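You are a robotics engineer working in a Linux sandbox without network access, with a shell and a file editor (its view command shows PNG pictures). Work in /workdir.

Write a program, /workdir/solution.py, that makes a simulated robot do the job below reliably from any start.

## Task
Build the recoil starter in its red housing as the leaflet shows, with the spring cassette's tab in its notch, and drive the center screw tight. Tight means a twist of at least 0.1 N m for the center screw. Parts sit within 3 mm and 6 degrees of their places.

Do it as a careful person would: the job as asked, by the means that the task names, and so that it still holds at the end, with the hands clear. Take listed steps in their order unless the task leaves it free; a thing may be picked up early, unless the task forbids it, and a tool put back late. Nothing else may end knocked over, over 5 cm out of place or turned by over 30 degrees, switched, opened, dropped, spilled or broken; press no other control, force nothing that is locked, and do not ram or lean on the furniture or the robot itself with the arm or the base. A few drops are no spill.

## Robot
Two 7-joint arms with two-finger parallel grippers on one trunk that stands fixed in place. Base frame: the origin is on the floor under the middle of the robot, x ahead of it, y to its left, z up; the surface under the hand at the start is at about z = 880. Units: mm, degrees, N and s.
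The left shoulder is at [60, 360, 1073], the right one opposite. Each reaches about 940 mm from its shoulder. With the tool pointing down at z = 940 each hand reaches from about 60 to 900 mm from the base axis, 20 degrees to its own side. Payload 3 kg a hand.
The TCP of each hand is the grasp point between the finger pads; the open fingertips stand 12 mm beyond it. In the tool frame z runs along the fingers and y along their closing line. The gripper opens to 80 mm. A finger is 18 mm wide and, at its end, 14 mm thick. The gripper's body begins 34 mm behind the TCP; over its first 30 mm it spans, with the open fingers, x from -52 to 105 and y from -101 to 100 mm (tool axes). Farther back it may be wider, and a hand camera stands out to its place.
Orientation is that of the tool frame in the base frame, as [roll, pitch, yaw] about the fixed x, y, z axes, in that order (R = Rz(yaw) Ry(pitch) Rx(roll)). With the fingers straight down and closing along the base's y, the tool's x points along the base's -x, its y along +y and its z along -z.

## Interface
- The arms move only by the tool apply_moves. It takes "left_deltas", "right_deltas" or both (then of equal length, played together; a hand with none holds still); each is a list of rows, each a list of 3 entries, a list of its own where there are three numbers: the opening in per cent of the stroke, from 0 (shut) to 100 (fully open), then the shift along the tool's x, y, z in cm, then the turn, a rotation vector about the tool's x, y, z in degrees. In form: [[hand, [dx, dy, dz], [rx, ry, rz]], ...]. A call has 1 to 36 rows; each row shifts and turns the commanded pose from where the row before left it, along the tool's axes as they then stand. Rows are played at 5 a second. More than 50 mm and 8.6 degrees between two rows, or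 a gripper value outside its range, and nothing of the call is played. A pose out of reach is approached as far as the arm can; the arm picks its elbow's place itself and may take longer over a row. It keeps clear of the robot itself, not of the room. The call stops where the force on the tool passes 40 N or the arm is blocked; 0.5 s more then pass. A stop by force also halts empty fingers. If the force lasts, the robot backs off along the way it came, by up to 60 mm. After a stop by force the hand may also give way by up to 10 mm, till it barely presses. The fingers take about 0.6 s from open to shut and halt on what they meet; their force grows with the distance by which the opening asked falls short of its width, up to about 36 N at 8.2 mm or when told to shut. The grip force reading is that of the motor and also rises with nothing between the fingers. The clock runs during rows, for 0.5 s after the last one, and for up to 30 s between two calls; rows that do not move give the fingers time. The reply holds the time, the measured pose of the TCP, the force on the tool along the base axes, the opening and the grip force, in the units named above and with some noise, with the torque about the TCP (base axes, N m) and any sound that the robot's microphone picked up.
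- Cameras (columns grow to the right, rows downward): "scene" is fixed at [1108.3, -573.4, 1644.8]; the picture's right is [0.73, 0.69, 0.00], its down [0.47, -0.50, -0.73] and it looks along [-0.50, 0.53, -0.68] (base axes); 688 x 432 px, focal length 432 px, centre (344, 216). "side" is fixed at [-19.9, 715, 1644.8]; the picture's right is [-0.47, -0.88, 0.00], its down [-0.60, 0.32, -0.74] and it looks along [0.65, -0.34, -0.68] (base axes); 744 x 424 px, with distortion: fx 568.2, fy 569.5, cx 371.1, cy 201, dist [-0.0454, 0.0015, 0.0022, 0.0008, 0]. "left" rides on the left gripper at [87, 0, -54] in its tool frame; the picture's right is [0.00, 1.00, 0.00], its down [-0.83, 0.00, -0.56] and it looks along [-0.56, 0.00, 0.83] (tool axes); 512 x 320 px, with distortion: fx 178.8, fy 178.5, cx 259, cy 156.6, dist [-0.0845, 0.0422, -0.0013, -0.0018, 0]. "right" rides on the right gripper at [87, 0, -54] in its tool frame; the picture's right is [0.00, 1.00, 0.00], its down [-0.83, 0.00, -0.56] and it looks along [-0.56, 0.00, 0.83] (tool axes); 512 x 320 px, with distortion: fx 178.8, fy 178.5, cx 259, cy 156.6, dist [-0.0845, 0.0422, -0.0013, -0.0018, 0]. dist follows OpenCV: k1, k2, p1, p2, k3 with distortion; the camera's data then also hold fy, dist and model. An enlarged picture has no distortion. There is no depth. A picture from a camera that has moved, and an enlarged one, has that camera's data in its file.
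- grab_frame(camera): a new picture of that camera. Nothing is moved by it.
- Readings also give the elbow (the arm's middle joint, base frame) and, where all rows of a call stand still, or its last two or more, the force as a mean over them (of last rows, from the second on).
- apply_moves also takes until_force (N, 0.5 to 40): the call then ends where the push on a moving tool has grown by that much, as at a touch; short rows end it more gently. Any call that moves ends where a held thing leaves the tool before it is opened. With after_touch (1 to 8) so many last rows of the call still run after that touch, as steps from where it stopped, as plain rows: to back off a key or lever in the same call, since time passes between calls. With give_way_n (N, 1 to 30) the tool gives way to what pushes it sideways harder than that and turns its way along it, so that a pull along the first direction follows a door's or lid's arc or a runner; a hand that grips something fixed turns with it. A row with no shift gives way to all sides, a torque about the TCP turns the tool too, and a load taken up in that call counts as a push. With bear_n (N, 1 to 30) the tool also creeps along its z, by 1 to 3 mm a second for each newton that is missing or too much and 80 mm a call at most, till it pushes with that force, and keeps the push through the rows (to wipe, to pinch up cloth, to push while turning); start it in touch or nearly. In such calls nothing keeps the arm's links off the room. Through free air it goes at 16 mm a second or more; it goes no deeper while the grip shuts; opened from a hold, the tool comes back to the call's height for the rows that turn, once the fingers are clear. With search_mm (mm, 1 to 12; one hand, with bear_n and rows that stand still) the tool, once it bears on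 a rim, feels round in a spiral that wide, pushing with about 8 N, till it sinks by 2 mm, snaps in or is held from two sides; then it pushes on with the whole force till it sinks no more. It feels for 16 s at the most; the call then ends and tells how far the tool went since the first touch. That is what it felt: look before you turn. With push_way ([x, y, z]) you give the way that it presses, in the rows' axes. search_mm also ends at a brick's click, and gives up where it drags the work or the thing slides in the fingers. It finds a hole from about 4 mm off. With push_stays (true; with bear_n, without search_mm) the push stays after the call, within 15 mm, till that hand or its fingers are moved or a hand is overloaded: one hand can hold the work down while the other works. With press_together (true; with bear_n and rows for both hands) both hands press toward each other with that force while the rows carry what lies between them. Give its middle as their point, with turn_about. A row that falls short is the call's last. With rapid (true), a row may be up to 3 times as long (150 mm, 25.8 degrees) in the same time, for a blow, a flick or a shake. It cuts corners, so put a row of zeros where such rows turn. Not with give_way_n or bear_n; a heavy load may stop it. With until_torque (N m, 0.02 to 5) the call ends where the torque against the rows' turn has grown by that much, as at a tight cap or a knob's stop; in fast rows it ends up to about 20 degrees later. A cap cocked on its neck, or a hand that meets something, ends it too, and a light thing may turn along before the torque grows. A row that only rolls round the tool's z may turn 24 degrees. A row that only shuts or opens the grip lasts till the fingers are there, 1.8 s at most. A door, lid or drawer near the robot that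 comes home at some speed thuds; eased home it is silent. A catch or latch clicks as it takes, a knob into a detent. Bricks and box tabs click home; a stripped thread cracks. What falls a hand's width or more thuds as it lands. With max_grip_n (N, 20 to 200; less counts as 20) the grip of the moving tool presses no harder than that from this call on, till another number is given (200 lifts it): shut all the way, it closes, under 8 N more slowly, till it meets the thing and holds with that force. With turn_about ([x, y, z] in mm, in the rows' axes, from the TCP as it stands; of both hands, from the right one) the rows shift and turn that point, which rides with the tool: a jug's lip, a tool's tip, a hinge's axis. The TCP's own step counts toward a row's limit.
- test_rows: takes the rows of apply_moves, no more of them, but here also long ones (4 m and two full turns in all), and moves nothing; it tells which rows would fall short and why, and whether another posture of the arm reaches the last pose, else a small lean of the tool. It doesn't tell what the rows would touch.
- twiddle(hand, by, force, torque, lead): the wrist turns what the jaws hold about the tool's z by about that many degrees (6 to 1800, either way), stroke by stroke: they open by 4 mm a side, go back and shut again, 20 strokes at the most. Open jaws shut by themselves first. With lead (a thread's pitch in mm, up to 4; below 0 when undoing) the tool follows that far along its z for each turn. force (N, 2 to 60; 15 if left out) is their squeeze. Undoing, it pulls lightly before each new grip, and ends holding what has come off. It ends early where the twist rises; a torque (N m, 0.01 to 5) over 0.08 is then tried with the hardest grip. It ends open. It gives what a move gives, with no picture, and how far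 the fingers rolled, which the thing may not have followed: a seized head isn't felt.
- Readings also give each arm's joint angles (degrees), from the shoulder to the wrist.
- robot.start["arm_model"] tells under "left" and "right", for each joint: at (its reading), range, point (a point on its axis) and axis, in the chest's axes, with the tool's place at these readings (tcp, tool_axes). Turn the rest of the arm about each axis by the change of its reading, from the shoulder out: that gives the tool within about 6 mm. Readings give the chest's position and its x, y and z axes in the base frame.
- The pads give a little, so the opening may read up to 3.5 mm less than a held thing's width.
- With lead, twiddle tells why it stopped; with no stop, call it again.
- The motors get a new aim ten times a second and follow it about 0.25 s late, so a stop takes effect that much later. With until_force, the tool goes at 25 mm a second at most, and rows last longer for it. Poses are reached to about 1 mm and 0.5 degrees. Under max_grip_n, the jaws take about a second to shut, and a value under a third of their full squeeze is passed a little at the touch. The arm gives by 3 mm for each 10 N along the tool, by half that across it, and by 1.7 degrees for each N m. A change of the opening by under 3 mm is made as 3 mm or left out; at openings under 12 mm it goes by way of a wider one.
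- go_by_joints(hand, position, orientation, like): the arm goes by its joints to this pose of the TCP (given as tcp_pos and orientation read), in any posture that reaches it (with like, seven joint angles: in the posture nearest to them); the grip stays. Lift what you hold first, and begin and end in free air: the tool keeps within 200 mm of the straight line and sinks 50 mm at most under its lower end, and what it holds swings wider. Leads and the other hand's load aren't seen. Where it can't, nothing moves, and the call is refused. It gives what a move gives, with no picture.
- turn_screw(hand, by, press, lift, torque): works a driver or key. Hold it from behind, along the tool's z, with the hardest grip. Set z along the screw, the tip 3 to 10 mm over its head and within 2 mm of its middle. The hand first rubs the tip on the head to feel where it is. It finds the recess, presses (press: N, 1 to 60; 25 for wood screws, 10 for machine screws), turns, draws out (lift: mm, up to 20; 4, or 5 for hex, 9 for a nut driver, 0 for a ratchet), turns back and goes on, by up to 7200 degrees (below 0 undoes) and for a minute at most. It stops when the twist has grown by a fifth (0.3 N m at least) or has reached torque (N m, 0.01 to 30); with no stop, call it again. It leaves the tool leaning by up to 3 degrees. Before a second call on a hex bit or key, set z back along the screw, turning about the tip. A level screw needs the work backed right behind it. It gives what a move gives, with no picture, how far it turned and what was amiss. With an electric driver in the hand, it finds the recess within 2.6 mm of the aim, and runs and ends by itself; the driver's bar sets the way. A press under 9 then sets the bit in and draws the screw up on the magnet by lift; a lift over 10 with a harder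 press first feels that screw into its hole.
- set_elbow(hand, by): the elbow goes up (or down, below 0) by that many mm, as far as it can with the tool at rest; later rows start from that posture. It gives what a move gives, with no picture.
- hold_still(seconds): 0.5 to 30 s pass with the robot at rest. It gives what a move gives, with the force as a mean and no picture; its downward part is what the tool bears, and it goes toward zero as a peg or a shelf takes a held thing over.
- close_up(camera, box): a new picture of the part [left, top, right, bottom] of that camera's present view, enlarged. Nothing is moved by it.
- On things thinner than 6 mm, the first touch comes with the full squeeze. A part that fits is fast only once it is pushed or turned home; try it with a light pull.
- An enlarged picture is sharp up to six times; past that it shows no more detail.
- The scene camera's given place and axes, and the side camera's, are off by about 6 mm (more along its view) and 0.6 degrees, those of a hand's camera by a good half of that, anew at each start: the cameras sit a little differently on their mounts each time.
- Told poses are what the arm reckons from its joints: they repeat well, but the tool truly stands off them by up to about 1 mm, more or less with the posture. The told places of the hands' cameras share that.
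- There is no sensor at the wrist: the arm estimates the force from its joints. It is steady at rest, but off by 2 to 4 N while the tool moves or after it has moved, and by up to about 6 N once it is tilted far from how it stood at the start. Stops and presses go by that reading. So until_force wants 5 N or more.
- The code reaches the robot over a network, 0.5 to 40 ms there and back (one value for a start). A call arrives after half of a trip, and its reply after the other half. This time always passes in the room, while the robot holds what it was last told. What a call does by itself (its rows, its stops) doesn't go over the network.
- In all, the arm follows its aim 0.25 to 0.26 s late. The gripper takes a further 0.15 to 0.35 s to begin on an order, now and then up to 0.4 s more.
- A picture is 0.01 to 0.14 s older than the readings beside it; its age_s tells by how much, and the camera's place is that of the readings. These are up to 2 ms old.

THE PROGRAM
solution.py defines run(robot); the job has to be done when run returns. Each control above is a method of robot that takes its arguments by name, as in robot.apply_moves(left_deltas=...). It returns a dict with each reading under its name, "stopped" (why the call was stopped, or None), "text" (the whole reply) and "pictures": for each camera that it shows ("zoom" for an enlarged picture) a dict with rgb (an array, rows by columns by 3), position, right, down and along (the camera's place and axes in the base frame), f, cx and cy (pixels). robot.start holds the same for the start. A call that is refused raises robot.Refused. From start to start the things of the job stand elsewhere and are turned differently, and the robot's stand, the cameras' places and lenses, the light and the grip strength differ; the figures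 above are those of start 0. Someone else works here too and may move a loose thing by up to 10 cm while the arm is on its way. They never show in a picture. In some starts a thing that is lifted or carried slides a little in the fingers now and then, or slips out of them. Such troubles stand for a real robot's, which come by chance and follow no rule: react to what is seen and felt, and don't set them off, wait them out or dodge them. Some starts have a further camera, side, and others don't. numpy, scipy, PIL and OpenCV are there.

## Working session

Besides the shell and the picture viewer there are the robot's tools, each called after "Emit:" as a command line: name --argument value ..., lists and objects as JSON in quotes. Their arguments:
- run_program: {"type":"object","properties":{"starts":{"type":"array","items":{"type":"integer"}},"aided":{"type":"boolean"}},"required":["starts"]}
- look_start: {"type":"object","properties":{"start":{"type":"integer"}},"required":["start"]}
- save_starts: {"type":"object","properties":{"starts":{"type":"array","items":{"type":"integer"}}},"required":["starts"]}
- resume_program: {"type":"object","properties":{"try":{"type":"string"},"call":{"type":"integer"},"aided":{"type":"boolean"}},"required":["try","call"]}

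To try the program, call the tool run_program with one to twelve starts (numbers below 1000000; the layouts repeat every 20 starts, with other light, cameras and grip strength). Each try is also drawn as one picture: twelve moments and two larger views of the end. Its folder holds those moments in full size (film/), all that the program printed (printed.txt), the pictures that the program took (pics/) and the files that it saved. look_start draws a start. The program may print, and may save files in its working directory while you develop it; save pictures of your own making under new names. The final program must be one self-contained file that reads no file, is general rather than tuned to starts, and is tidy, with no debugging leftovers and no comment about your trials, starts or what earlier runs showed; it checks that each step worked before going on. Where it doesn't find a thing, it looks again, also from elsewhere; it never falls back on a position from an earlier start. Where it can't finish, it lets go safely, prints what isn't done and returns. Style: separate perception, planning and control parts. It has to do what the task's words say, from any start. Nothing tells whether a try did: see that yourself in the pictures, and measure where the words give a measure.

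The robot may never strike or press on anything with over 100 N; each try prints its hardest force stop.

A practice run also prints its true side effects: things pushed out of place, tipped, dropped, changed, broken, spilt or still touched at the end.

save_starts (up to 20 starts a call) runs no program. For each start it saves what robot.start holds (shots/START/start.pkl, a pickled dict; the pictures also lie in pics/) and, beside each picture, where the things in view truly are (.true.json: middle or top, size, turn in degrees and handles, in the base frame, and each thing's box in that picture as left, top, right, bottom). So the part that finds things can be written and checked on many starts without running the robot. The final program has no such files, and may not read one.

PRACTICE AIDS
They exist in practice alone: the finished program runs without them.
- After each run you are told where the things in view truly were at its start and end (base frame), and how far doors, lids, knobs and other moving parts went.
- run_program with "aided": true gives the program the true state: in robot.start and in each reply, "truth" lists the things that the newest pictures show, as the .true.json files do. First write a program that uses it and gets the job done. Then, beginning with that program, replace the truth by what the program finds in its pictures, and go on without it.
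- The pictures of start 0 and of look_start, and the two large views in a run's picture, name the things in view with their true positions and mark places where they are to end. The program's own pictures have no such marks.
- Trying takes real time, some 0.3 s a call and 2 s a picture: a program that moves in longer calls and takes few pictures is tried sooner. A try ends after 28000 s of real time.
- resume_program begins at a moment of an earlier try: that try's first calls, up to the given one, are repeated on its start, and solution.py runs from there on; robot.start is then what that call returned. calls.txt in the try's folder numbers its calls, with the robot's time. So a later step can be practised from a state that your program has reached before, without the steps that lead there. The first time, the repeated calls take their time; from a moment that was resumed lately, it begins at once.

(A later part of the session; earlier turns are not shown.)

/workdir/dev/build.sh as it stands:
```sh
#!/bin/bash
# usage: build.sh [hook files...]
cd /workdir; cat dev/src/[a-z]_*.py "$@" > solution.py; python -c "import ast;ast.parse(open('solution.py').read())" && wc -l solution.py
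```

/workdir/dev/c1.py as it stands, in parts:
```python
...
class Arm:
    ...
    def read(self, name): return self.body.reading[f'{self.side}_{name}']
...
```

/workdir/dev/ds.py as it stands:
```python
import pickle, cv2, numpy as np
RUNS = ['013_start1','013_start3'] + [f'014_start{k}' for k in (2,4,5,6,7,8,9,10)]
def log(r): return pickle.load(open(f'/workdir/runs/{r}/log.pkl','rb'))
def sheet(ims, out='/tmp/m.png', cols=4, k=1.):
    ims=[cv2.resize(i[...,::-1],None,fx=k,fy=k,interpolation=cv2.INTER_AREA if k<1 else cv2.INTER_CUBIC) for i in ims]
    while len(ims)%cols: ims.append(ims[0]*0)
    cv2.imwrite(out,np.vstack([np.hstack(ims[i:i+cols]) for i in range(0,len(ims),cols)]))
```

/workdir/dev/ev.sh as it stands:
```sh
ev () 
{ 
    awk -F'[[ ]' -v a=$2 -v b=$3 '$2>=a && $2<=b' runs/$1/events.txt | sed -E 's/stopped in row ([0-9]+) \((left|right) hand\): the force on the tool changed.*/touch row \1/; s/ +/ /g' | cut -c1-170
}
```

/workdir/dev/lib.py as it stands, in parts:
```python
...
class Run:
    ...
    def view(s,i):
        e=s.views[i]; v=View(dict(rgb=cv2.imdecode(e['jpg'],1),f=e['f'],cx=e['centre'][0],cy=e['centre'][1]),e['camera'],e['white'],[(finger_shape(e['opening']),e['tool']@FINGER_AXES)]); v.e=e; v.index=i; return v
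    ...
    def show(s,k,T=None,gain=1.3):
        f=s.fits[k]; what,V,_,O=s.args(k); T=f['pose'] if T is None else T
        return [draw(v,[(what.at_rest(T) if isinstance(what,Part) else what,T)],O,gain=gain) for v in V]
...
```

```bash
cd /workdir; cat dev/src/c_vision.py
```

```text
# ---------------------------------------------------------------------------
# Perception: pictures in, poses out
# ---------------------------------------------------------------------------

def camera_pose(picture):
    """A picture's told camera pose: x to the right, y down, z along the view."""
    axes = np.column_stack([picture['right'], picture['down'], picture['along']])
    return pose(picture['position'], Rotation.from_matrix(axes).as_rotvec(degrees=True))


class View:
    """An undistorted picture, where it was taken from, and what stood in the way."""

    def __init__(self, picture, camera, white=None, blinds=()):
        self.rgb = picture['rgb'].astype(np.float32)
        self.focal, self.centre = picture['f'], np.array([picture['cx'], picture['cy']])
        self.size = np.array(self.rgb.shape[1::-1])
        self.camera, self.white, self.blinds = camera, white, list(blinds)
        self.tone = cv2.GaussianBlur(np.log(self.rgb + 25), (0, 0), 0.8)
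        self.maps = {}

    @property
    def eye(self):
        return origin(self.camera)

    def pixels(self, points):
        local = (points - self.eye) @ self.camera[:3, :3]
        return self.centre + self.focal * local[..., :2] / np.maximum(local[..., 2:], 1)

    def rays(self, pixels):
        flat = (np.asarray(pixels, float) - self.centre) / self.focal
        return np.concatenate([flat, 1 + 0 * flat[..., :1]], -1) @ self.camera[:3, :3].T

    def on_level(self, pixels, height):
        """The points at this height that the pixels show."""
        rays = self.rays(pixels)
        return self.eye + rays * ((height - self.eye[2]) / np.minimum(rays[..., 2], -0.05))[..., None]

    def scale(self, point):
        """Pixels per mm at a point."""
        return self.focal / max((point - self.eye) @ axis(self.camera), 20)

    def within(self, pixels, border=2):
        return np.all((pixels > border) & (pixels < self.size - border), -1)

    def lookup(self, image, pixels):
        cells = np.clip(pixels, 0, self.size - 1).astype(int)
        return image[cells[..., 1], cells[..., 0]]

    def unblocked(self, points, others=()):
        """Which points neither the fingers nor these other things hide."""
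        free = np.ones(len(points), bool)
        for shape, frame in [*self.blinds, *others]:
            back = inverse(frame)
            free &= ~shape.hides(placed(back, points), point_in(back, self.eye))
        return free

    def open_map(self):
        """The pixels that the fingers leave free."""
        if 'open' not in self.maps:
            image = np.ones(self.rgb.shape[:2], np.uint8)
            for shape, frame in self.blinds:
                for solid in shape.solids:
                    corners = [[*xy, z] for xy in solid.corners for z in (solid.low, solid.high)]
                    cv2.fillConvexPoly(image, cv2.convexHull(self.pixels(placed(frame, corners)).astype(np.int32)), 0)
            self.maps['open'] = cv2.erode(image, np.ones((5, 5), np.uint8)) > 0
        return self.maps['open']

    def edge_map(self, blur):
        """Per pixel, how sure an edge is there, as a vector at twice the angle of its normal."""
        blur = 2 ** round(np.log2(max(blur, 1)))
        if blur not in self.maps:
            tone = cv2.GaussianBlur(self.tone, (0, 0), blur / 2) if blur > 1 else self.tone
            du, dv = (cv2.Sobel(tone, cv2.CV_32F, *order) * (blur + 1) / 8 for order in ((1, 0), (0, 1)))
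            double = np.dstack([np.sum(du * du - dv * dv, 2), np.sum(2 * du * dv, 2)])
            strength = np.sqrt(length(double))[..., None]
            sure = unit(double) * strength / (strength + 0.09)
            self.maps[blur] = cv2.GaussianBlur(sure, (0, 0), blur / 3)
        return self.maps[blur]

    def colour_map(self, colour):
        """Per pixel, whether it may belong to a thing of this colour."""
        if colour not in self.maps:
            red, green, blue = np.moveaxis(np.log((cv2.GaussianBlur(self.rgb, (0, 0), 1) + 8) / self.white), 2, 0)
            self.maps[colour] = (colour(red - green, green - blue, green) * self.open_map()).astype(np.float32)
        return self.maps[colour]

    def patch_map(self, colour, radius):
        """Per pixel, by how much more of the colour lies within this many pixels than round about."""
        shrink = min(1.0, 6 / radius)
        image = cv2.resize(self.colour_map(colour), None, fx=shrink, fy=shrink, interpolation=cv2.INTER_AREA)
        inner, outer = (cv2.GaussianBlur(image, (0, 0), radius * shrink * share) for share in (0.6, 1.6))
        return cv2.resize(inner - outer, self.size, interpolation=cv2.INTER_CUBIC)

    def nearest_edges(self, pixels, normals, reach):
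        """Along each normal, the offset to the likeliest edge, and that edge's weight."""
        steps = np.arange(-reach - 1, reach + 1.01, 0.5)
        across = pixels[:, None] + steps[:, None] * normals[:, None] - 0.5
        along = normals[:, None, ::-1] * [1, -1]
        profile = np.mean([cv2.remap(self.tone, (across + k * along).astype(np.float32), None, cv2.INTER_LINEAR,
                                     borderMode=cv2.BORDER_REPLICATE) for k in (-1.5, 0, 1.5)], 0)
        slope = length(profile[:, 2:] - profile[:, :-2])
        before, here, after = slope[:, :-2], slope[:, 1:-1], slope[:, 2:]
        steps = steps[2:-2]
        merit = np.sqrt(here) * ((here >= after) & (here > before)) * np.exp(-(steps / reach) ** 2)
        best = merit.argmax(1)
        before, here, after = (values[np.arange(len(best)), best] for values in (before, here, after))
        offsets = steps[best] + np.clip((before - after) / np.minimum(before - 2 * here + after, -1e-9), -1, 1) / 4
        return offsets, (merit.max(1) > 0.1) * np.minimum(1, here / 0.06)


def likeness(shape, frames, view, blur, colour=None, stride=1):
    """How well the shape, at each of many poses, lies on a view's edges and colours: 0 to 1."""
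    eyes = np.einsum('nij,ni->nj', frames[:, :3, :3], view.eye - origin(frames))
    points, tangents, facing = shape.contours(eyes, stride)
    pixels = view.pixels(placed(frames, points))
    du, dv = np.moveaxis(unit(view.pixels(placed(frames, points + 0.1 * tangents)) - pixels), -1, 0)
    edge = view.lookup(view.edge_map(blur * view.scale(origin(frames).mean(0))), pixels)
    agreement = np.maximum(edge[..., 0] * (dv * dv - du * du) - edge[..., 1] * 2 * du * dv, -0.1)
    shown = view.within(pixels) & view.lookup(view.open_map(), pixels)
    score = np.sum(facing * np.where(shown, agreement, 0.15), 1) / np.maximum(facing.sum(1), 1)
    if colour:
        pixels = view.pixels(placed(frames, shape.core))
        shown = view.within(pixels) & view.lookup(view.open_map(), pixels)
        score *= 0.2 + 0.8 * np.where(shown, view.lookup(view.colour_map(colour), pixels), 0.6).mean(1)
    return score


def climb(shape, frames, views, spread, colour=None, rounds=6, crowd=400):
    """Random search from these poses for the likest one.

    The spread gives the first steps: shifts along and turns about the base axes.
    Returns the pose and its likeness.
    """
    random = np.random.default_rng(1)
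    spread = np.array(spread, float)
    for step in np.geomspace(1, min(0.15, 0.5 / spread[0]), rounds):
        parents = frames[random.integers(len(frames), size=crowd)]
        change = random.normal(size=(crowd, 6)) * spread * step
        middles = point_in(parents, shape.middle)
        frames = np.vstack([frames, pose(middles + change[:, :3], change[:, 3:]) @ shifted(parents, -middles)])
        blur = max(spread[0] * step * 0.8, 0.35)
        scores = np.mean([likeness(shape, frames, view, blur, colour, 2) for view in views], 0)
        frames = frames[np.argsort(-scores)[:crowd // 20]]
    return frames[0], scores.max()


@dataclass(order=True)
class Fit:
    """A fitted pose, and the share of the expected contours that were found on it."""
    pose: np.ndarray = field(compare=False)
    support: float


def visible_contours(shape, frame, view, others):
    eye = point_in(inverse(frame), view.eye)
    points, tangents, facing = (piece[0] for piece in shape.contours(eye[None]))
    points, tangents = points[facing], tangents[facing] @ frame[:3, :3].T
    world = placed(frame, points)
    keep = view.within(view.pixels(world), 4) & ~shape.hides(points, eye) & view.unblocked(world, others)
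    return points[keep], unit(view.pixels(world + 0.1 * tangents) - view.pixels(world))[keep, ::-1] * [1, -1]


def fit(sights, frame, slack, others, reaches, pivot):
    """Draws a pose onto the edges in some views.

    The sights are pairs of shape and view.  The slack is how far the pose may
    be from the given one, along and about the shape's own axes at the pivot.
    """
    anchor = inverse(frame @ pose(pivot))
    slack = np.maximum(slack, 1e-3)
    misses, weights = np.zeros(0), np.zeros(0)
    for reach in reaches:
        targets = []
        for shape, view in sights:
            points, normals = visible_contours(shape, frame, view, others)
            if len(points):
                pixels = view.pixels(placed(frame, points))
                span = max(2, round(reach * view.scale(point_in(frame, shape.middle))))
                offsets, weight = view.nearest_edges(pixels, normals, span)
                targets.append((view, points, normals, np.sum(pixels * normals, 1) + offsets, weight, span))
        for _ in range(4 if targets else 0):
            slopes, misses, weights, robust = [], [], [], []
            for view, points, normals, target, weight, span in targets:
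                world = placed(frame, points)
                pixels = view.pixels(world)
                pull = np.column_stack([normals * view.focal, -np.sum(normals * (pixels - view.centre), 1)])
                pull = pull @ view.camera[:3, :3].T @ frame[:3, :3] / ((world - view.eye) @ axis(view.camera))[:, None]
                slopes.append(np.hstack([pull, np.radians(np.cross(points - pivot, pull))]))
                misses.append(target - np.sum(pixels * normals, 1))
                weights.append(weight)
                robust.append(weight / (1 + (misses[-1] / max(0.6, span / 4)) ** 2))
            slopes, misses, weights, robust = map(np.concatenate, (slopes, misses, weights, robust))
            away = anchor @ frame @ pose(pivot)
            away = np.r_[origin(away), turn_of(away)]
            trust = robust / 2
            step = np.linalg.solve(slopes.T * trust @ slopes + np.diag(slack ** -2.0),
                                   slopes.T @ (trust * misses) - away / slack ** 2)
            frame = frame @ pose(step[:3] + pivot, step[3:]) @ pose(-np.asarray(pivot))
    return Fit(frame, np.sum(weights * (np.abs(misses) < 1.2)) / max(len(misses), 25))


def calibrate(pictures, openings, told_mount):
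    """A hand camera's true pose on the tool and its white, from pictures of the fingers."""
    sights = [(finger_shape(opening), View(picture, told_mount)) for picture, opening in zip(pictures, openings)]
    frames = pose(lattice(*[np.arange(-12, 13)] * 3)) @ FINGER_AXES
    frame = frames[np.argmax(sum(likeness(shape, frames, view, 1, stride=2) for shape, view in sights))]
    found = fit(sights, frame, [5, 5, 5, 0.35, 0.35, 0.35], [], (1, 0.6, 0.4, 0.3, 0.3),
                point_in(inverse(frame), origin(told_mount)))
    view, backs = sights[-1][1], lattice(np.array([-1, 1]) * (openings[-1] / 2 + 11.8), range(-3, 8), (8.7,))
    white = np.median(view.lookup(view.rgb, view.pixels(placed(found.pose, backs))), 0) + 8
    return FINGER_AXES @ inverse(found.pose) @ told_mount, white, found.support


def patches(part, view, level):
    """The pixels about which the part's colour gathers at the part's size, strongest first."""
    colour, _, radius = part.mark
    size = radius * view.scale(view.on_level(view.size / 2, level))
    mass = view.patch_map(colour, size)
    rows, columns = np.nonzero((mass > 0.05) & (mass >= cv2.dilate(mass, np.ones((int(size * 0.8) * 2 + 1,) * 2))))
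    order = np.argsort(-mass[rows, columns])
    return np.column_stack([columns, rows])[order] + 0.5


def postures(part, tidy):
    """The ways the part may lie: the shape that shows, many poses with its mark at the origin, and how loose the tilt is.

    A tidy part is level on its first rest.  Else it is on any of them, or leans from there, or has tumbled any way.
    """
    random, centred, ways = np.random.default_rng(2), pose(-np.asarray(part.mark[1])), []
    for rest in part.rests:
        frame = pose(turn=swing(unit(rest), UP)) @ centred
        alike = part.period == 0 and abs(rest[2]) == 1
        ways.append((part.at_rest(frame), frame[None] if alike else spun(np.arange(0, 360, 5)) @ frame, 0))
        leans = pose(turn=random.normal(size=(300, 3)) * [18, 18, 0])
        ways.append((part.at_rest(frame), leans @ spun(random.uniform(0, 360, 300)) @ frame, 8))
    tumbles = pose(turn=Rotation.from_quat(random.normal(size=(1500, 4))).as_rotvec(degrees=True))
    return ways[:1] if tidy else [*ways, (part.shape, tumbles @ centred, 12)]


def unlikeliness(part, frame, tilt):
    """A thing is taken to lean, and even more to be upside down, only on clear evidence."""
    only_flat = all(abs(rest[2]) == 1 for rest in part.rests)
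    return (0.1 if part.shape.radius < 20 else 0.05) * (tilt > 0) + 0.25 * (tilt_of(frame) > (90 if only_flat else 135))


def clashes(part, frame, others):
    """Whether the part in this pose would be inside one of the other things."""
    return np.mean(gaps(placed(frame, part.at_rest(frame).core), others) < 0) > 0.3


def oddness(part, frame, things):
    """Grows where the part in this pose would lie inside the things, or where they would not bear it."""
    if not things:
        return 0.0
    hull = placed(frame, part.shape.hull)
    bearing = hull[gaps(hull, things) < 5] - placed(frame, part.shape.core).mean(0)
    overhang = -np.max(bearing @ heading(np.arange(0, 360, 30)).T, 0, initial=-30).min()
    without_holes = [thing for thing in things if thing[0] in (BOARD, TABLE)]
    overlap = -min(gaps(placed(frame, part.at_rest(frame).hull), things).min(), gaps(hull, without_holes).min())
    return np.clip((overlap - 2) / 30, 0, 0.25) + np.clip((overhang - 5) / 100, 0, 0.1)


def guess(part, tidy, view, table, others, ground):
    """Poses at which a wide view may show the part, each with its likeness, best first."""
    guesses = []
    stray = max(2.0, part.mark[2] / 5)
    twins = [point_in(frame, part.mark[1]) for shape, frame in others if shape is part.shape]
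    for pixel in patches(part, view, table + 10)[:30 if tidy else 12]:
        on_twin = any(length(view.pixels(twin) - pixel) < 0.7 * part.mark[2] * view.scale(twin) for twin in twins)
        if on_twin or tidy and not view.unblocked(view.on_level(pixel[None], table + 10), others):
            continue
        ray = view.on_level(pixel, np.linspace(table + 80, table, 41))
        beneath = ray[np.argmin(np.r_[view.unblocked(ray, others + ground)[:-1], False]), 2]
        lifts = np.arange(-10 * bool(part.standing), np.clip(table + 65 - beneath, 1, part.shape.radius), 10) if others else [0]
        found = []
        for shape, frames, tilt in postures(part, tidy):
            heights = beneath - placed(frames, part.shape.hull[::4])[..., 2].min(1)
            frames = np.vstack([shifted(frames, view.on_level(pixel, heights + lift)) for lift in lifts])
            frame, score = climb(shape, frames, [view], [stray, stray, 5, tilt, tilt, 10], part.colour)
            found.append((frame, score - unlikeliness(part, frame, tilt) - 0.15 * clashes(part, frame, others)))
        guesses.append(max(found, key=lambda pair: pair[1]))
    return sorted(guesses, key=lambda pair: -pair[1])


def refine(shape, views, frame, others, slack):
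    """Fits a shape that is near this pose; the slack is for shift, height, tilt and spin."""
    shift, height, tilt, spin = slack
    return fit([(shape, view) for view in views], frame, [shift, shift, height, tilt, tilt, spin], others,
               (1.5, 1.0, 0.6, 0.4), shape.middle)


def track(shape, views, frame, others, slack):
    """Follows a shape that is expected at this pose but may have moved by a few times the slack.

    A farther pose, and then a spun one, must each be clearly better to be believed.
    """
    shift, height, tilt, spin = slack
    far, _ = climb(shape, frame[None], views, np.array([shift, shift, height, tilt, tilt, spin]) * 1.5)
    straight = moved_to(turned(frame, swing(axis(frame), axis(far)), origin(frame)), origin(far))
    best = refine(shape, views, frame, others, slack)
    for start in (straight, far) if spin else (straight,):
        found = refine(shape, views, start, others, slack)
        best = found if found.support > best.support + 0.04 else best
    return best


def align(views, shape, frame, others, slack=1.5):
    """Moves the cameras of views from one place, so that they show the shape at just this pose."""
    found = track(shape, views, frame, others, (slack, slack, 0.3, 0.5))
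    for view in views if found.support > 0.4 else ():
        view.camera = frame @ inverse(found.pose) @ view.camera


def respun(part, views, found, others):
    """Checks a fit's spin, which only small features may show, against all others."""
    if not part.period:
        return found
    shape, pivot = part.at_rest(found.pose), np.asarray(part.mark[1], float)
    frames = found.pose @ pose(pivot) @ spun(np.arange(9, part.period - 8, 1.5)) @ pose(-pivot)
    start = frames[np.argmax(sum(likeness(shape, frames, view, 0.8) for view in views))]
    start, _ = climb(shape, start[None], views, [1.5, 1.5, 1.5, 0, 0, 3], rounds=4, crowd=200)
    other = refine(shape, views, start, others, (2, 2, 0.5, 4))
    gain = np.mean([np.diff(likeness(shape, np.stack([found.pose, other.pose]), view, 0.8)) for view in views])
    return other if other.support + gain > found.support + 0.03 else found


def unspun(part, frame):
    """Of a round part's equivalent poses, the one with its x uppermost, or ahead when it is upright."""
    if part.period:
        return frame
    return frame @ spun(azimuth((UP if 20 < tilt_of(frame) < 160 else X) @ frame[:3, :3]))


def awry(part, frame):
    """By how many degrees the part is off all ways in which it rests on a level top."""
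    return min(angle_between(UP @ unspun(part, frame)[:3, :3], rest) for rest in part.rests)


def triangulated(part, views, mark):
    """The point near the mark at which the part's colour gathers in all views."""
    colour, _, radius = part.mark
    points = mark + lattice(*[np.arange(-20, 21, 2.5)] * 3)
    masses = [view.lookup(view.patch_map(colour, radius * view.scale(mark)), view.pixels(points)) for view in views]
    return points[np.argmax(np.sum(masses, 0))]


def likeliest(part, tidy, views, frame, others, ground):
    """The best fit of a part, in any posture, near this pose; and its merit."""
    mark = point_in(frame, part.mark[1])
    marks = [*(mark + unit(mark - views[0].eye) * np.linspace(-20, 20, 7)[:, None]), triangulated(part, views, mark)]
    stray = max(2.5, part.mark[2] / 8)
    results = []
    for shape, frames, tilt in postures(part, tidy) + [(part.shape, shifted(frame, -mark)[None], 12)] * (not tidy):
        frames = np.vstack([shifted(frames, point) for point in marks])
        start, score = climb(shape, frames, views, [stray, stray, stray, tilt, tilt, 10], part.colour, 7, 600)
        spin = 5 * (part.period > 0 or tilt_of(start) > 10)
        found = refine(part.at_rest(start), views, start, others, (3, 3, tilt + 0.2, spin))
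        drawback = unlikeliness(part, start, tilt) + 2 * oddness(part, found.pose, others + ground)
        results.append((found, found.support + score - drawback))
    return max(results, key=lambda result: result[1])


def identify(part, tidy, views, frame, others, ground):
    """The pose of a part that lies about there, from enlarged views.

    Half of its support is the likeness, and a part in an odd pose gets less.  The
    arm's own error differs a little from view to view, so each view is judged by itself.
    """
    results = [likeliest(part, tidy, views, frame, others, ground)]
    while len(results) < 3 and results[-1][0].support < 0.7:
        results.append(likeliest(part, tidy, views, results[-1][0].pose, others, ground))
    frame = respun(part, views, max(results, key=lambda result: result[1])[0], others).pose
    shape, marks = part.at_rest(frame), []
    for view in views:
        found = track(shape, [view], frame, others, (1, 1, 0.5, 0.5))
        marks += [found.support, *likeness(shape, found.pose[None], view, 0.35, part.colour)]
    return Fit(unspun(part, frame), np.mean(marks) - min(awry(part, frame), 20) / 250 - oddness(part, frame, others + ground))


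def oriented_housing(views, frame):
    """Of the housing's three like-looking poses, the one with its black pull handle in place."""
    frames = frame @ spun([0, 120, 240])
    dark = sum(view.lookup(view.colour_map(black), view.pixels(placed(frames, PULL_HANDLE))).mean(1) for view in views)
    return frames[np.argmax(dark)]
```

```bash
cd /workdir; . dev/ev.sh; ev 046_start116 396 452 | cut -c1-140 | head -30; cat dev/lib.py
```

```text
[397 564s] settled [ 0. -0.1 -0.4] [-0.1 -0.5 -0.2]
[398 566s] ! apply_moves ["touch row 10
[404 576s] guess pawl 125 [([997.0, -184.0, 863.0], 0, 0.67), ([722.0, -73.0, 882.0], 68, 0.67), ([960.0, 5.0, 872.0], 62, 0.59)] 2.3s
[408 588s] #80 identify pawl examine sup 0.33 [716.3, -60.0, 912.1, 26.5, -21.7, 112.2] d [ -5.6 12.7 30. -26.7 -30.3 -12.9] 5.1s
[410 596s] guess pawl 128 [] 0.0s
[413 601s] guess pawl 129 [([707.0, -41.0, 935.0], 45, 0.56)] 0.3s
[418 608s] #81 identify pawl examine sup 0.29 [728.2, -71.2, 908.8, -59.8, -133.0, -65.3] d [ 21.1 -29.8 -26. -153.7 -90.3 -24.2] 5.5s
[420 616s] guess pawl 132 [([813.0, -278.0, 915.0], 0, 0.39)] 0.3s
[424 620s] #82 identify pawl examine sup 0.34 [815.2, -287.5, 894.5, -0.0, -0.0, 29.7] d [ 2.6 -9. -20.5 -0. 0. 125. ] 5.8s
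[426 629s] guess pawl 135 [] 0.0s
[429 632s] guess pawl 136 [] 0.0s
[432 638s] guess pawl 137 [([714.0, -165.0, 923.0], 28, 0.31)] 0.3s
[436 643s] #83 identify pawl examine sup 0.13 [730.7, -158.0, 933.2, 58.2, 22.3, 156.5] d [ 16.3 7.2 9.8 94.1 8. 139.9] 5.7s
[438 651s] guess pawl 140 [] 0.0s
[441 655s] guess pawl 141 [] 0.0s
[443 659s] guess pawl 142 [([905.0, 382.0, 878.0], 0, 0.47)] 0.3s
[447 664s] #84 identify pawl examine sup 0.38 [905.4, 375.9, 885.3, 47.2, -8.9, -5.0] d [ 0.2 -5.8 7.4 46.2 24.2 -76.7] 5.6s
[449 673s] guess pawl 145 [([661.0, 504.0, 882.0], 0, 0.41)] 0.3s
[451 675s] guess pawl 146 [] 0.0s
[451 675s] PRINT Trying again: the pawl is nowhere to be seen.
import sys, os, pickle, glob
os.chdir('/workdir'); sys.path.insert(0,'/workdir/dev')
for _f in sorted(glob.glob('dev/src/[a-z]_*.py')): exec(compile(open(_f).read(),_f,'exec'))
from ds import RUNS, log, sheet
np.set_printoptions(suppress=True, linewidth=190, precision=2)
_a=np.degrees(np.arcsin(.5628)); _r=np.radians(_a)
MOUNT=np.eye(4); MOUNT[:3,3]=[86.6,0,-53.6]; MOUNT[:3,:3]=np.array([[0,1,0],[-np.cos(_r),0,-np.sin(_r)],[-np.sin(_r),0,np.cos(_r)]]).T
def draw(view, items, others=(), k=1., gain=1.):
    im=cv2.resize(np.clip(view.rgb*gain,0,255).astype(np.uint8),None,fx=k,fy=k,interpolation=cv2.INTER_CUBIC)
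    for shape,frame in items:
        p,_=visible_contours(shape,frame,view,others)
        for u in view.pixels(placed(frame,p)): cv2.circle(im,tuple(int(a) for a in np.clip((u*k-.5)*16,-1e5,1e5)),14,(0,255,0),-1,cv2.LINE_AA,4)
    return im
def vec(T): return np.r_[origin(T),turn_of(T)]
def calib(L,h):
    E=[e for e in L if e['tag']=='finger' and e['hand']==h]
    S=[(finger_shape(e['last'][h+'_opening']),View(e['pic'],MOUNT)) for e in E]
    g=np.arange(-10,10.1,1); F=pose(np.array(list(itertools.product(g,g,g))))@FINGER_AXES
    sc=sum(likeness(s,F,v,1,None,2) for s,v in S)/3; T=F[sc.argmax()]
    f=fit(S,T,[5,5,5,.35,.35,.35],pivot=point_in(inverse(T),origin(MOUNT)),reaches=(1,.6,.4,.3,.3))
    mount=FINGER_AXES@inverse(f.pose)@MOUNT
    s,v=S[2]; p=np.array([[sg*(9+11.8),z,8.74] for sg in(-1,1) for z in range(-3,8)])
    white=np.median(v.lookup(cv2.GaussianBlur(v.rgb,(0,0),2),v.pixels(placed(f.pose,p))),0)+8
    return mount,white
def tool_of(e): return camera_pose(e['pic'])@inverse(MOUNT)
def mkview(e,cal):
    h=e['hand']; T=tool_of(e); v=View(e['pic'],T@cal[h][0],cal[h][1],[(finger_shape(e['last'][h+'_opening']),T@FINGER_AXES)]); v.tool=T; v.e=e; return v
def rect(v,c,z,half,n=600,gain=1):
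    g=np.linspace(-half,half,n); Yy,Xx=np.meshgrid(g,g)
    uv=v.pixels(np.stack([c[0]-Xx,c[1]-Yy,0*Xx+z],-1)).astype(np.float32)-.5
    return np.clip(cv2.remap(v.rgb,uv,None,cv2.INTER_CUBIC)*gain,0,255).astype(np.uint8)
SHAPES={p.name+k:s for p in (HOUSING,CASSETTE,REEL,COLLAR,PAWL,PLATE,SCREW,DRIVER) for s,k in ((p.shape,''),(p.standing,'*')) if s}
PARTS={p.name:p for p in (HOUSING,CASSETTE,REEL,COLLAR,PAWL,PLATE,SCREW,DRIVER)}
class Run:
    def __init__(s,name):
        s.name=name; d=pickle.load(open(f'runs/{name}/log.pkl','rb')); s.views,s.fits=d['views'],d['fits']
    def view(s,i):
        e=s.views[i]; v=View(dict(rgb=cv2.imdecode(e['jpg'],1),f=e['f'],cx=e['centre'][0],cy=e['centre'][1]),e['camera'],e['white'],[(finger_shape(e['opening']),e['tool']@FINGER_AXES)]); v.e=e; v.index=i; return v
    def args(s,k):
        f=s.fits[k]; return (PARTS if f['kind']=='identify' else SHAPES)[f['name']],[s.view(i) for i in f['views']],f['frame'],[(SHAPES[n],T) for n,T in f['others'] if n]
    def show(s,k,T=None,gain=1.3):
        f=s.fits[k]; what,V,_,O=s.args(k); T=f['pose'] if T is None else T
        return [draw(v,[(what.at_rest(T) if isinstance(what,Part) else what,T)],O,gain=gain) for v in V]
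def truth(e,name): return [(t['centre'],t['yaw'],t['tilt']) for t in e['truth'] or [] if name in t['name']]
```

```bash
cd /workdir; cat > /tmp/a.py <<'E'
exec(open('/workdir/dev/lib.py').read())
R=Run('046_start116')
ims=[np.clip(R.view(125).rgb*1.3,0,255).astype(np.uint8)]+R.show(80)+[np.clip(R.view(129).rgb*1.3,0,255).astype(np.uint8)]+R.show(81)
sheet(ims,cols=3)
E
python /tmp/a.py; grep -n "^HOUSING\|^WALL\|^PAWL" -A12 dev/src/b_models.py | head -90
```

```text
56:WALL = Round(74.9, 5, 33.9, 71.2)
57-
58-
59-def housing_shape():
60-    """The origin is under the post, on the board; the notch faces -x."""
61-    post = Round(7.9, 5, 47)
62-    pull = Prism((heading(60) * [[98], [113], [113], [98]] + heading(150) * [[-35], [-35], [35], [35]])[:, :2], 5, 32)
63-    solids = [Round(74.9, 0, 5), WALL, Round(32.5, 5, 8.85, 28.6), post, Round(5, 46, 51.8), pull]
64-    edges = [circle(74.9, 33.9, 60), circle(71.2, 33.9, 60, (-1, 1)), circle(4.3, 52.15, 16), circle(3.05, 52.15, 12, (-1, 1)),
65-             circle(28.56, 8.85, 24, (-1, 1), arc=(-165, 165)), circle(32.5, 8.85, 24, arc=(-165, 165))]
66-    for angle, centre in EARS.items():
67-        solids += [Round(9.9, 30, 33.75, centre=centre), Round(3.5, 0, 38, centre=centre)]
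68-        edges.append(circle(9.9, 33.75, 14, centre=centre, arc=(angle - 100, angle + 100)))
--
84:PAWL_HOLE = np.array([8.16, 18.92])
85-
86-
87-def reel_shape():
88-    ribs = [box(side * np.array(x), side * np.array(y), (22.75, 26.8))
89-            for side in (-1, 1) for x, y in (((-1, 9.2), (-26.8, -24.6)), ((7, 12), (-13.3, -11.1)))]
90-    solids = [Round(57.9, 0, 13.3, 8.3), Round(28.9, 13.3, 22.75, 8.3), *ribs]
91-    edges = [circle(57.9, 13.3, 80), circle(28.9, 22.75, 40), circle(8.32, 22.75, 20, (-1, 1))]
92-    return Shape(solids, edges + [circle(3.64, 22.75, 20, (-1, 1), side * PAWL_HOLE) for side in (-1, 1)])
93-
94-
95-def collar_shape():
96-    tube = Round(11.44, 0, 9.3, 8.59)
--
252:HOUSING = Part('housing', housing_shape(), red, 360, [UP], mark=(red, (0, 0, 20), 75))
253-CASSETTE = Part('spring cassette', cassette_shape(), steel, 360, [UP, -UP],
254-                [Jaw((0, 0, 8), None, 56), Jaw((0, 0, 1.5), None, 56, cost=4)], 47, mark=(bright_steel, (0, 0, 8), 25))
255-REEL = Part('rope reel', reel_shape(), black, 180, [UP], [Jaw((0, 0, 20.5), None, 57.8)], 37)
256-COLLAR = Part('friction collar', collar_shape(), ivory, 0, [UP, X],
257-              [Jaw((0, 0, 8), None, 22.9), Jaw((10, 0, 4.8), UP, 9.6)], 14, mark=(bright_ivory, (0, 0, 4.7), 12))
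258:PAWL = Part('pawl', pawl_shape(True), yellow, 360, [UP, Y, -Y, -UP],
259-            [Jaw((10.2, -2.1, 7), heading(-10), 30, 30), Jaw((14, 0, 4.5), UP, 9.1), Jaw((0, 0, -4.5), None, 7),
260-             Jaw((14, 0, 8), Y, 8.6, cost=8)], 8,
261-            pawl_shape(False), mark=(deep_yellow, (9, 0, 4), 10))
262-PLATE = Part('friction plate', plate_shape(), yellow, 0, [UP, -UP],
263-             [Jaw((0, 0, 9), None, 25.8), Jaw((0, 0, 1), None, 53.8, cost=4)], 4, mark=(deep_yellow, (0, 0, 5), 27))
264-SCREW = Part('center screw', screw_shape(True), silver, 0, [UP, X + 0.17 * UP, -UP],
265-             [Jaw((0, 0, 16), None, 10.8), Jaw((0, 0, 4), None, 6)], 8, screw_shape(False), mark=(cool_grey, (0, 0, 15), 6))
266-DRIVER = Part('screwdriver', driver_shape(), handle_colours, 0, [X + 0.05 * UP], [Jaw((0, 0, 168), None, 32.5)],
267-              mark=(green, (0, 0, 113), 12))
268-
269-DRIVING_JAW = Jaw((0, 0, 168), None, 32.5, 50)
270-
```

View /tmp/m.png

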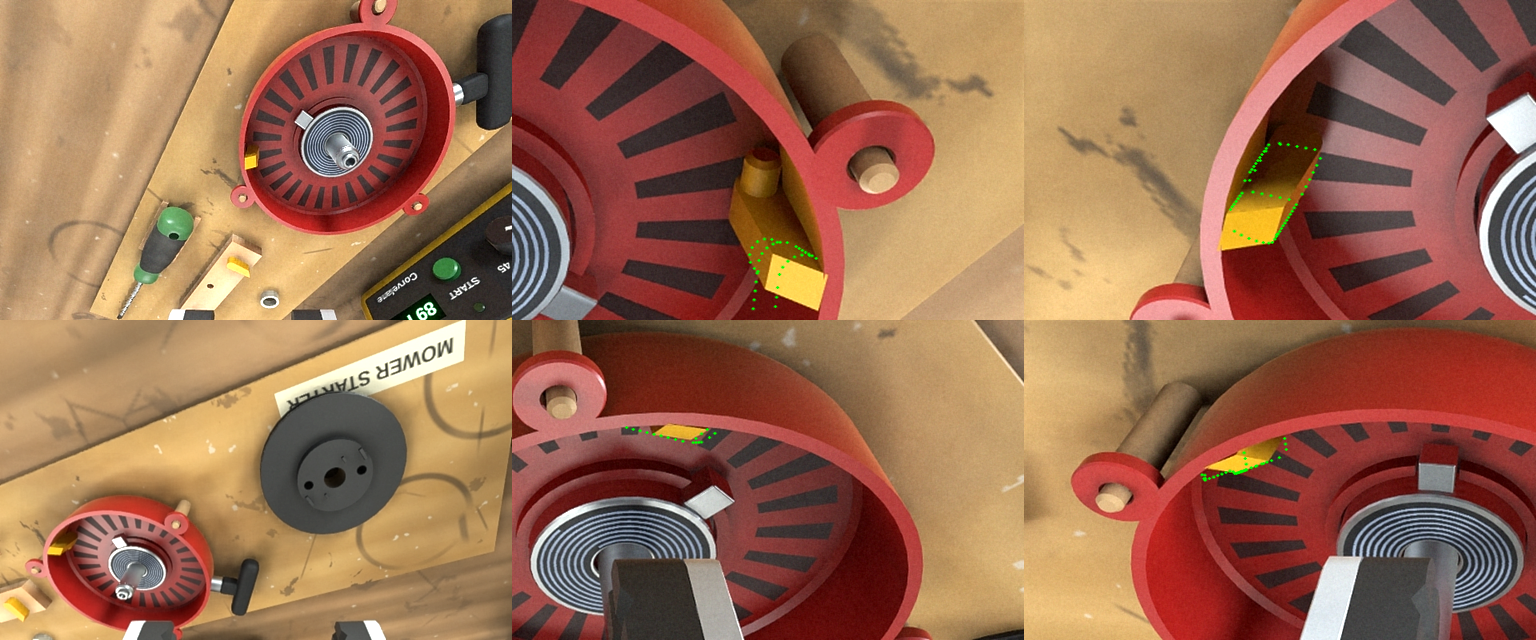

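```bash
cd /workdir; cp -r dev/src dev/src_v7; dev/build.sh dev/hooks.py; du -sh runs; df -h /workdir | tail -1
```

```text
2377 solution.py
5.0G	runs
/dev/vda        252G  6.6G   75G   9% /
```

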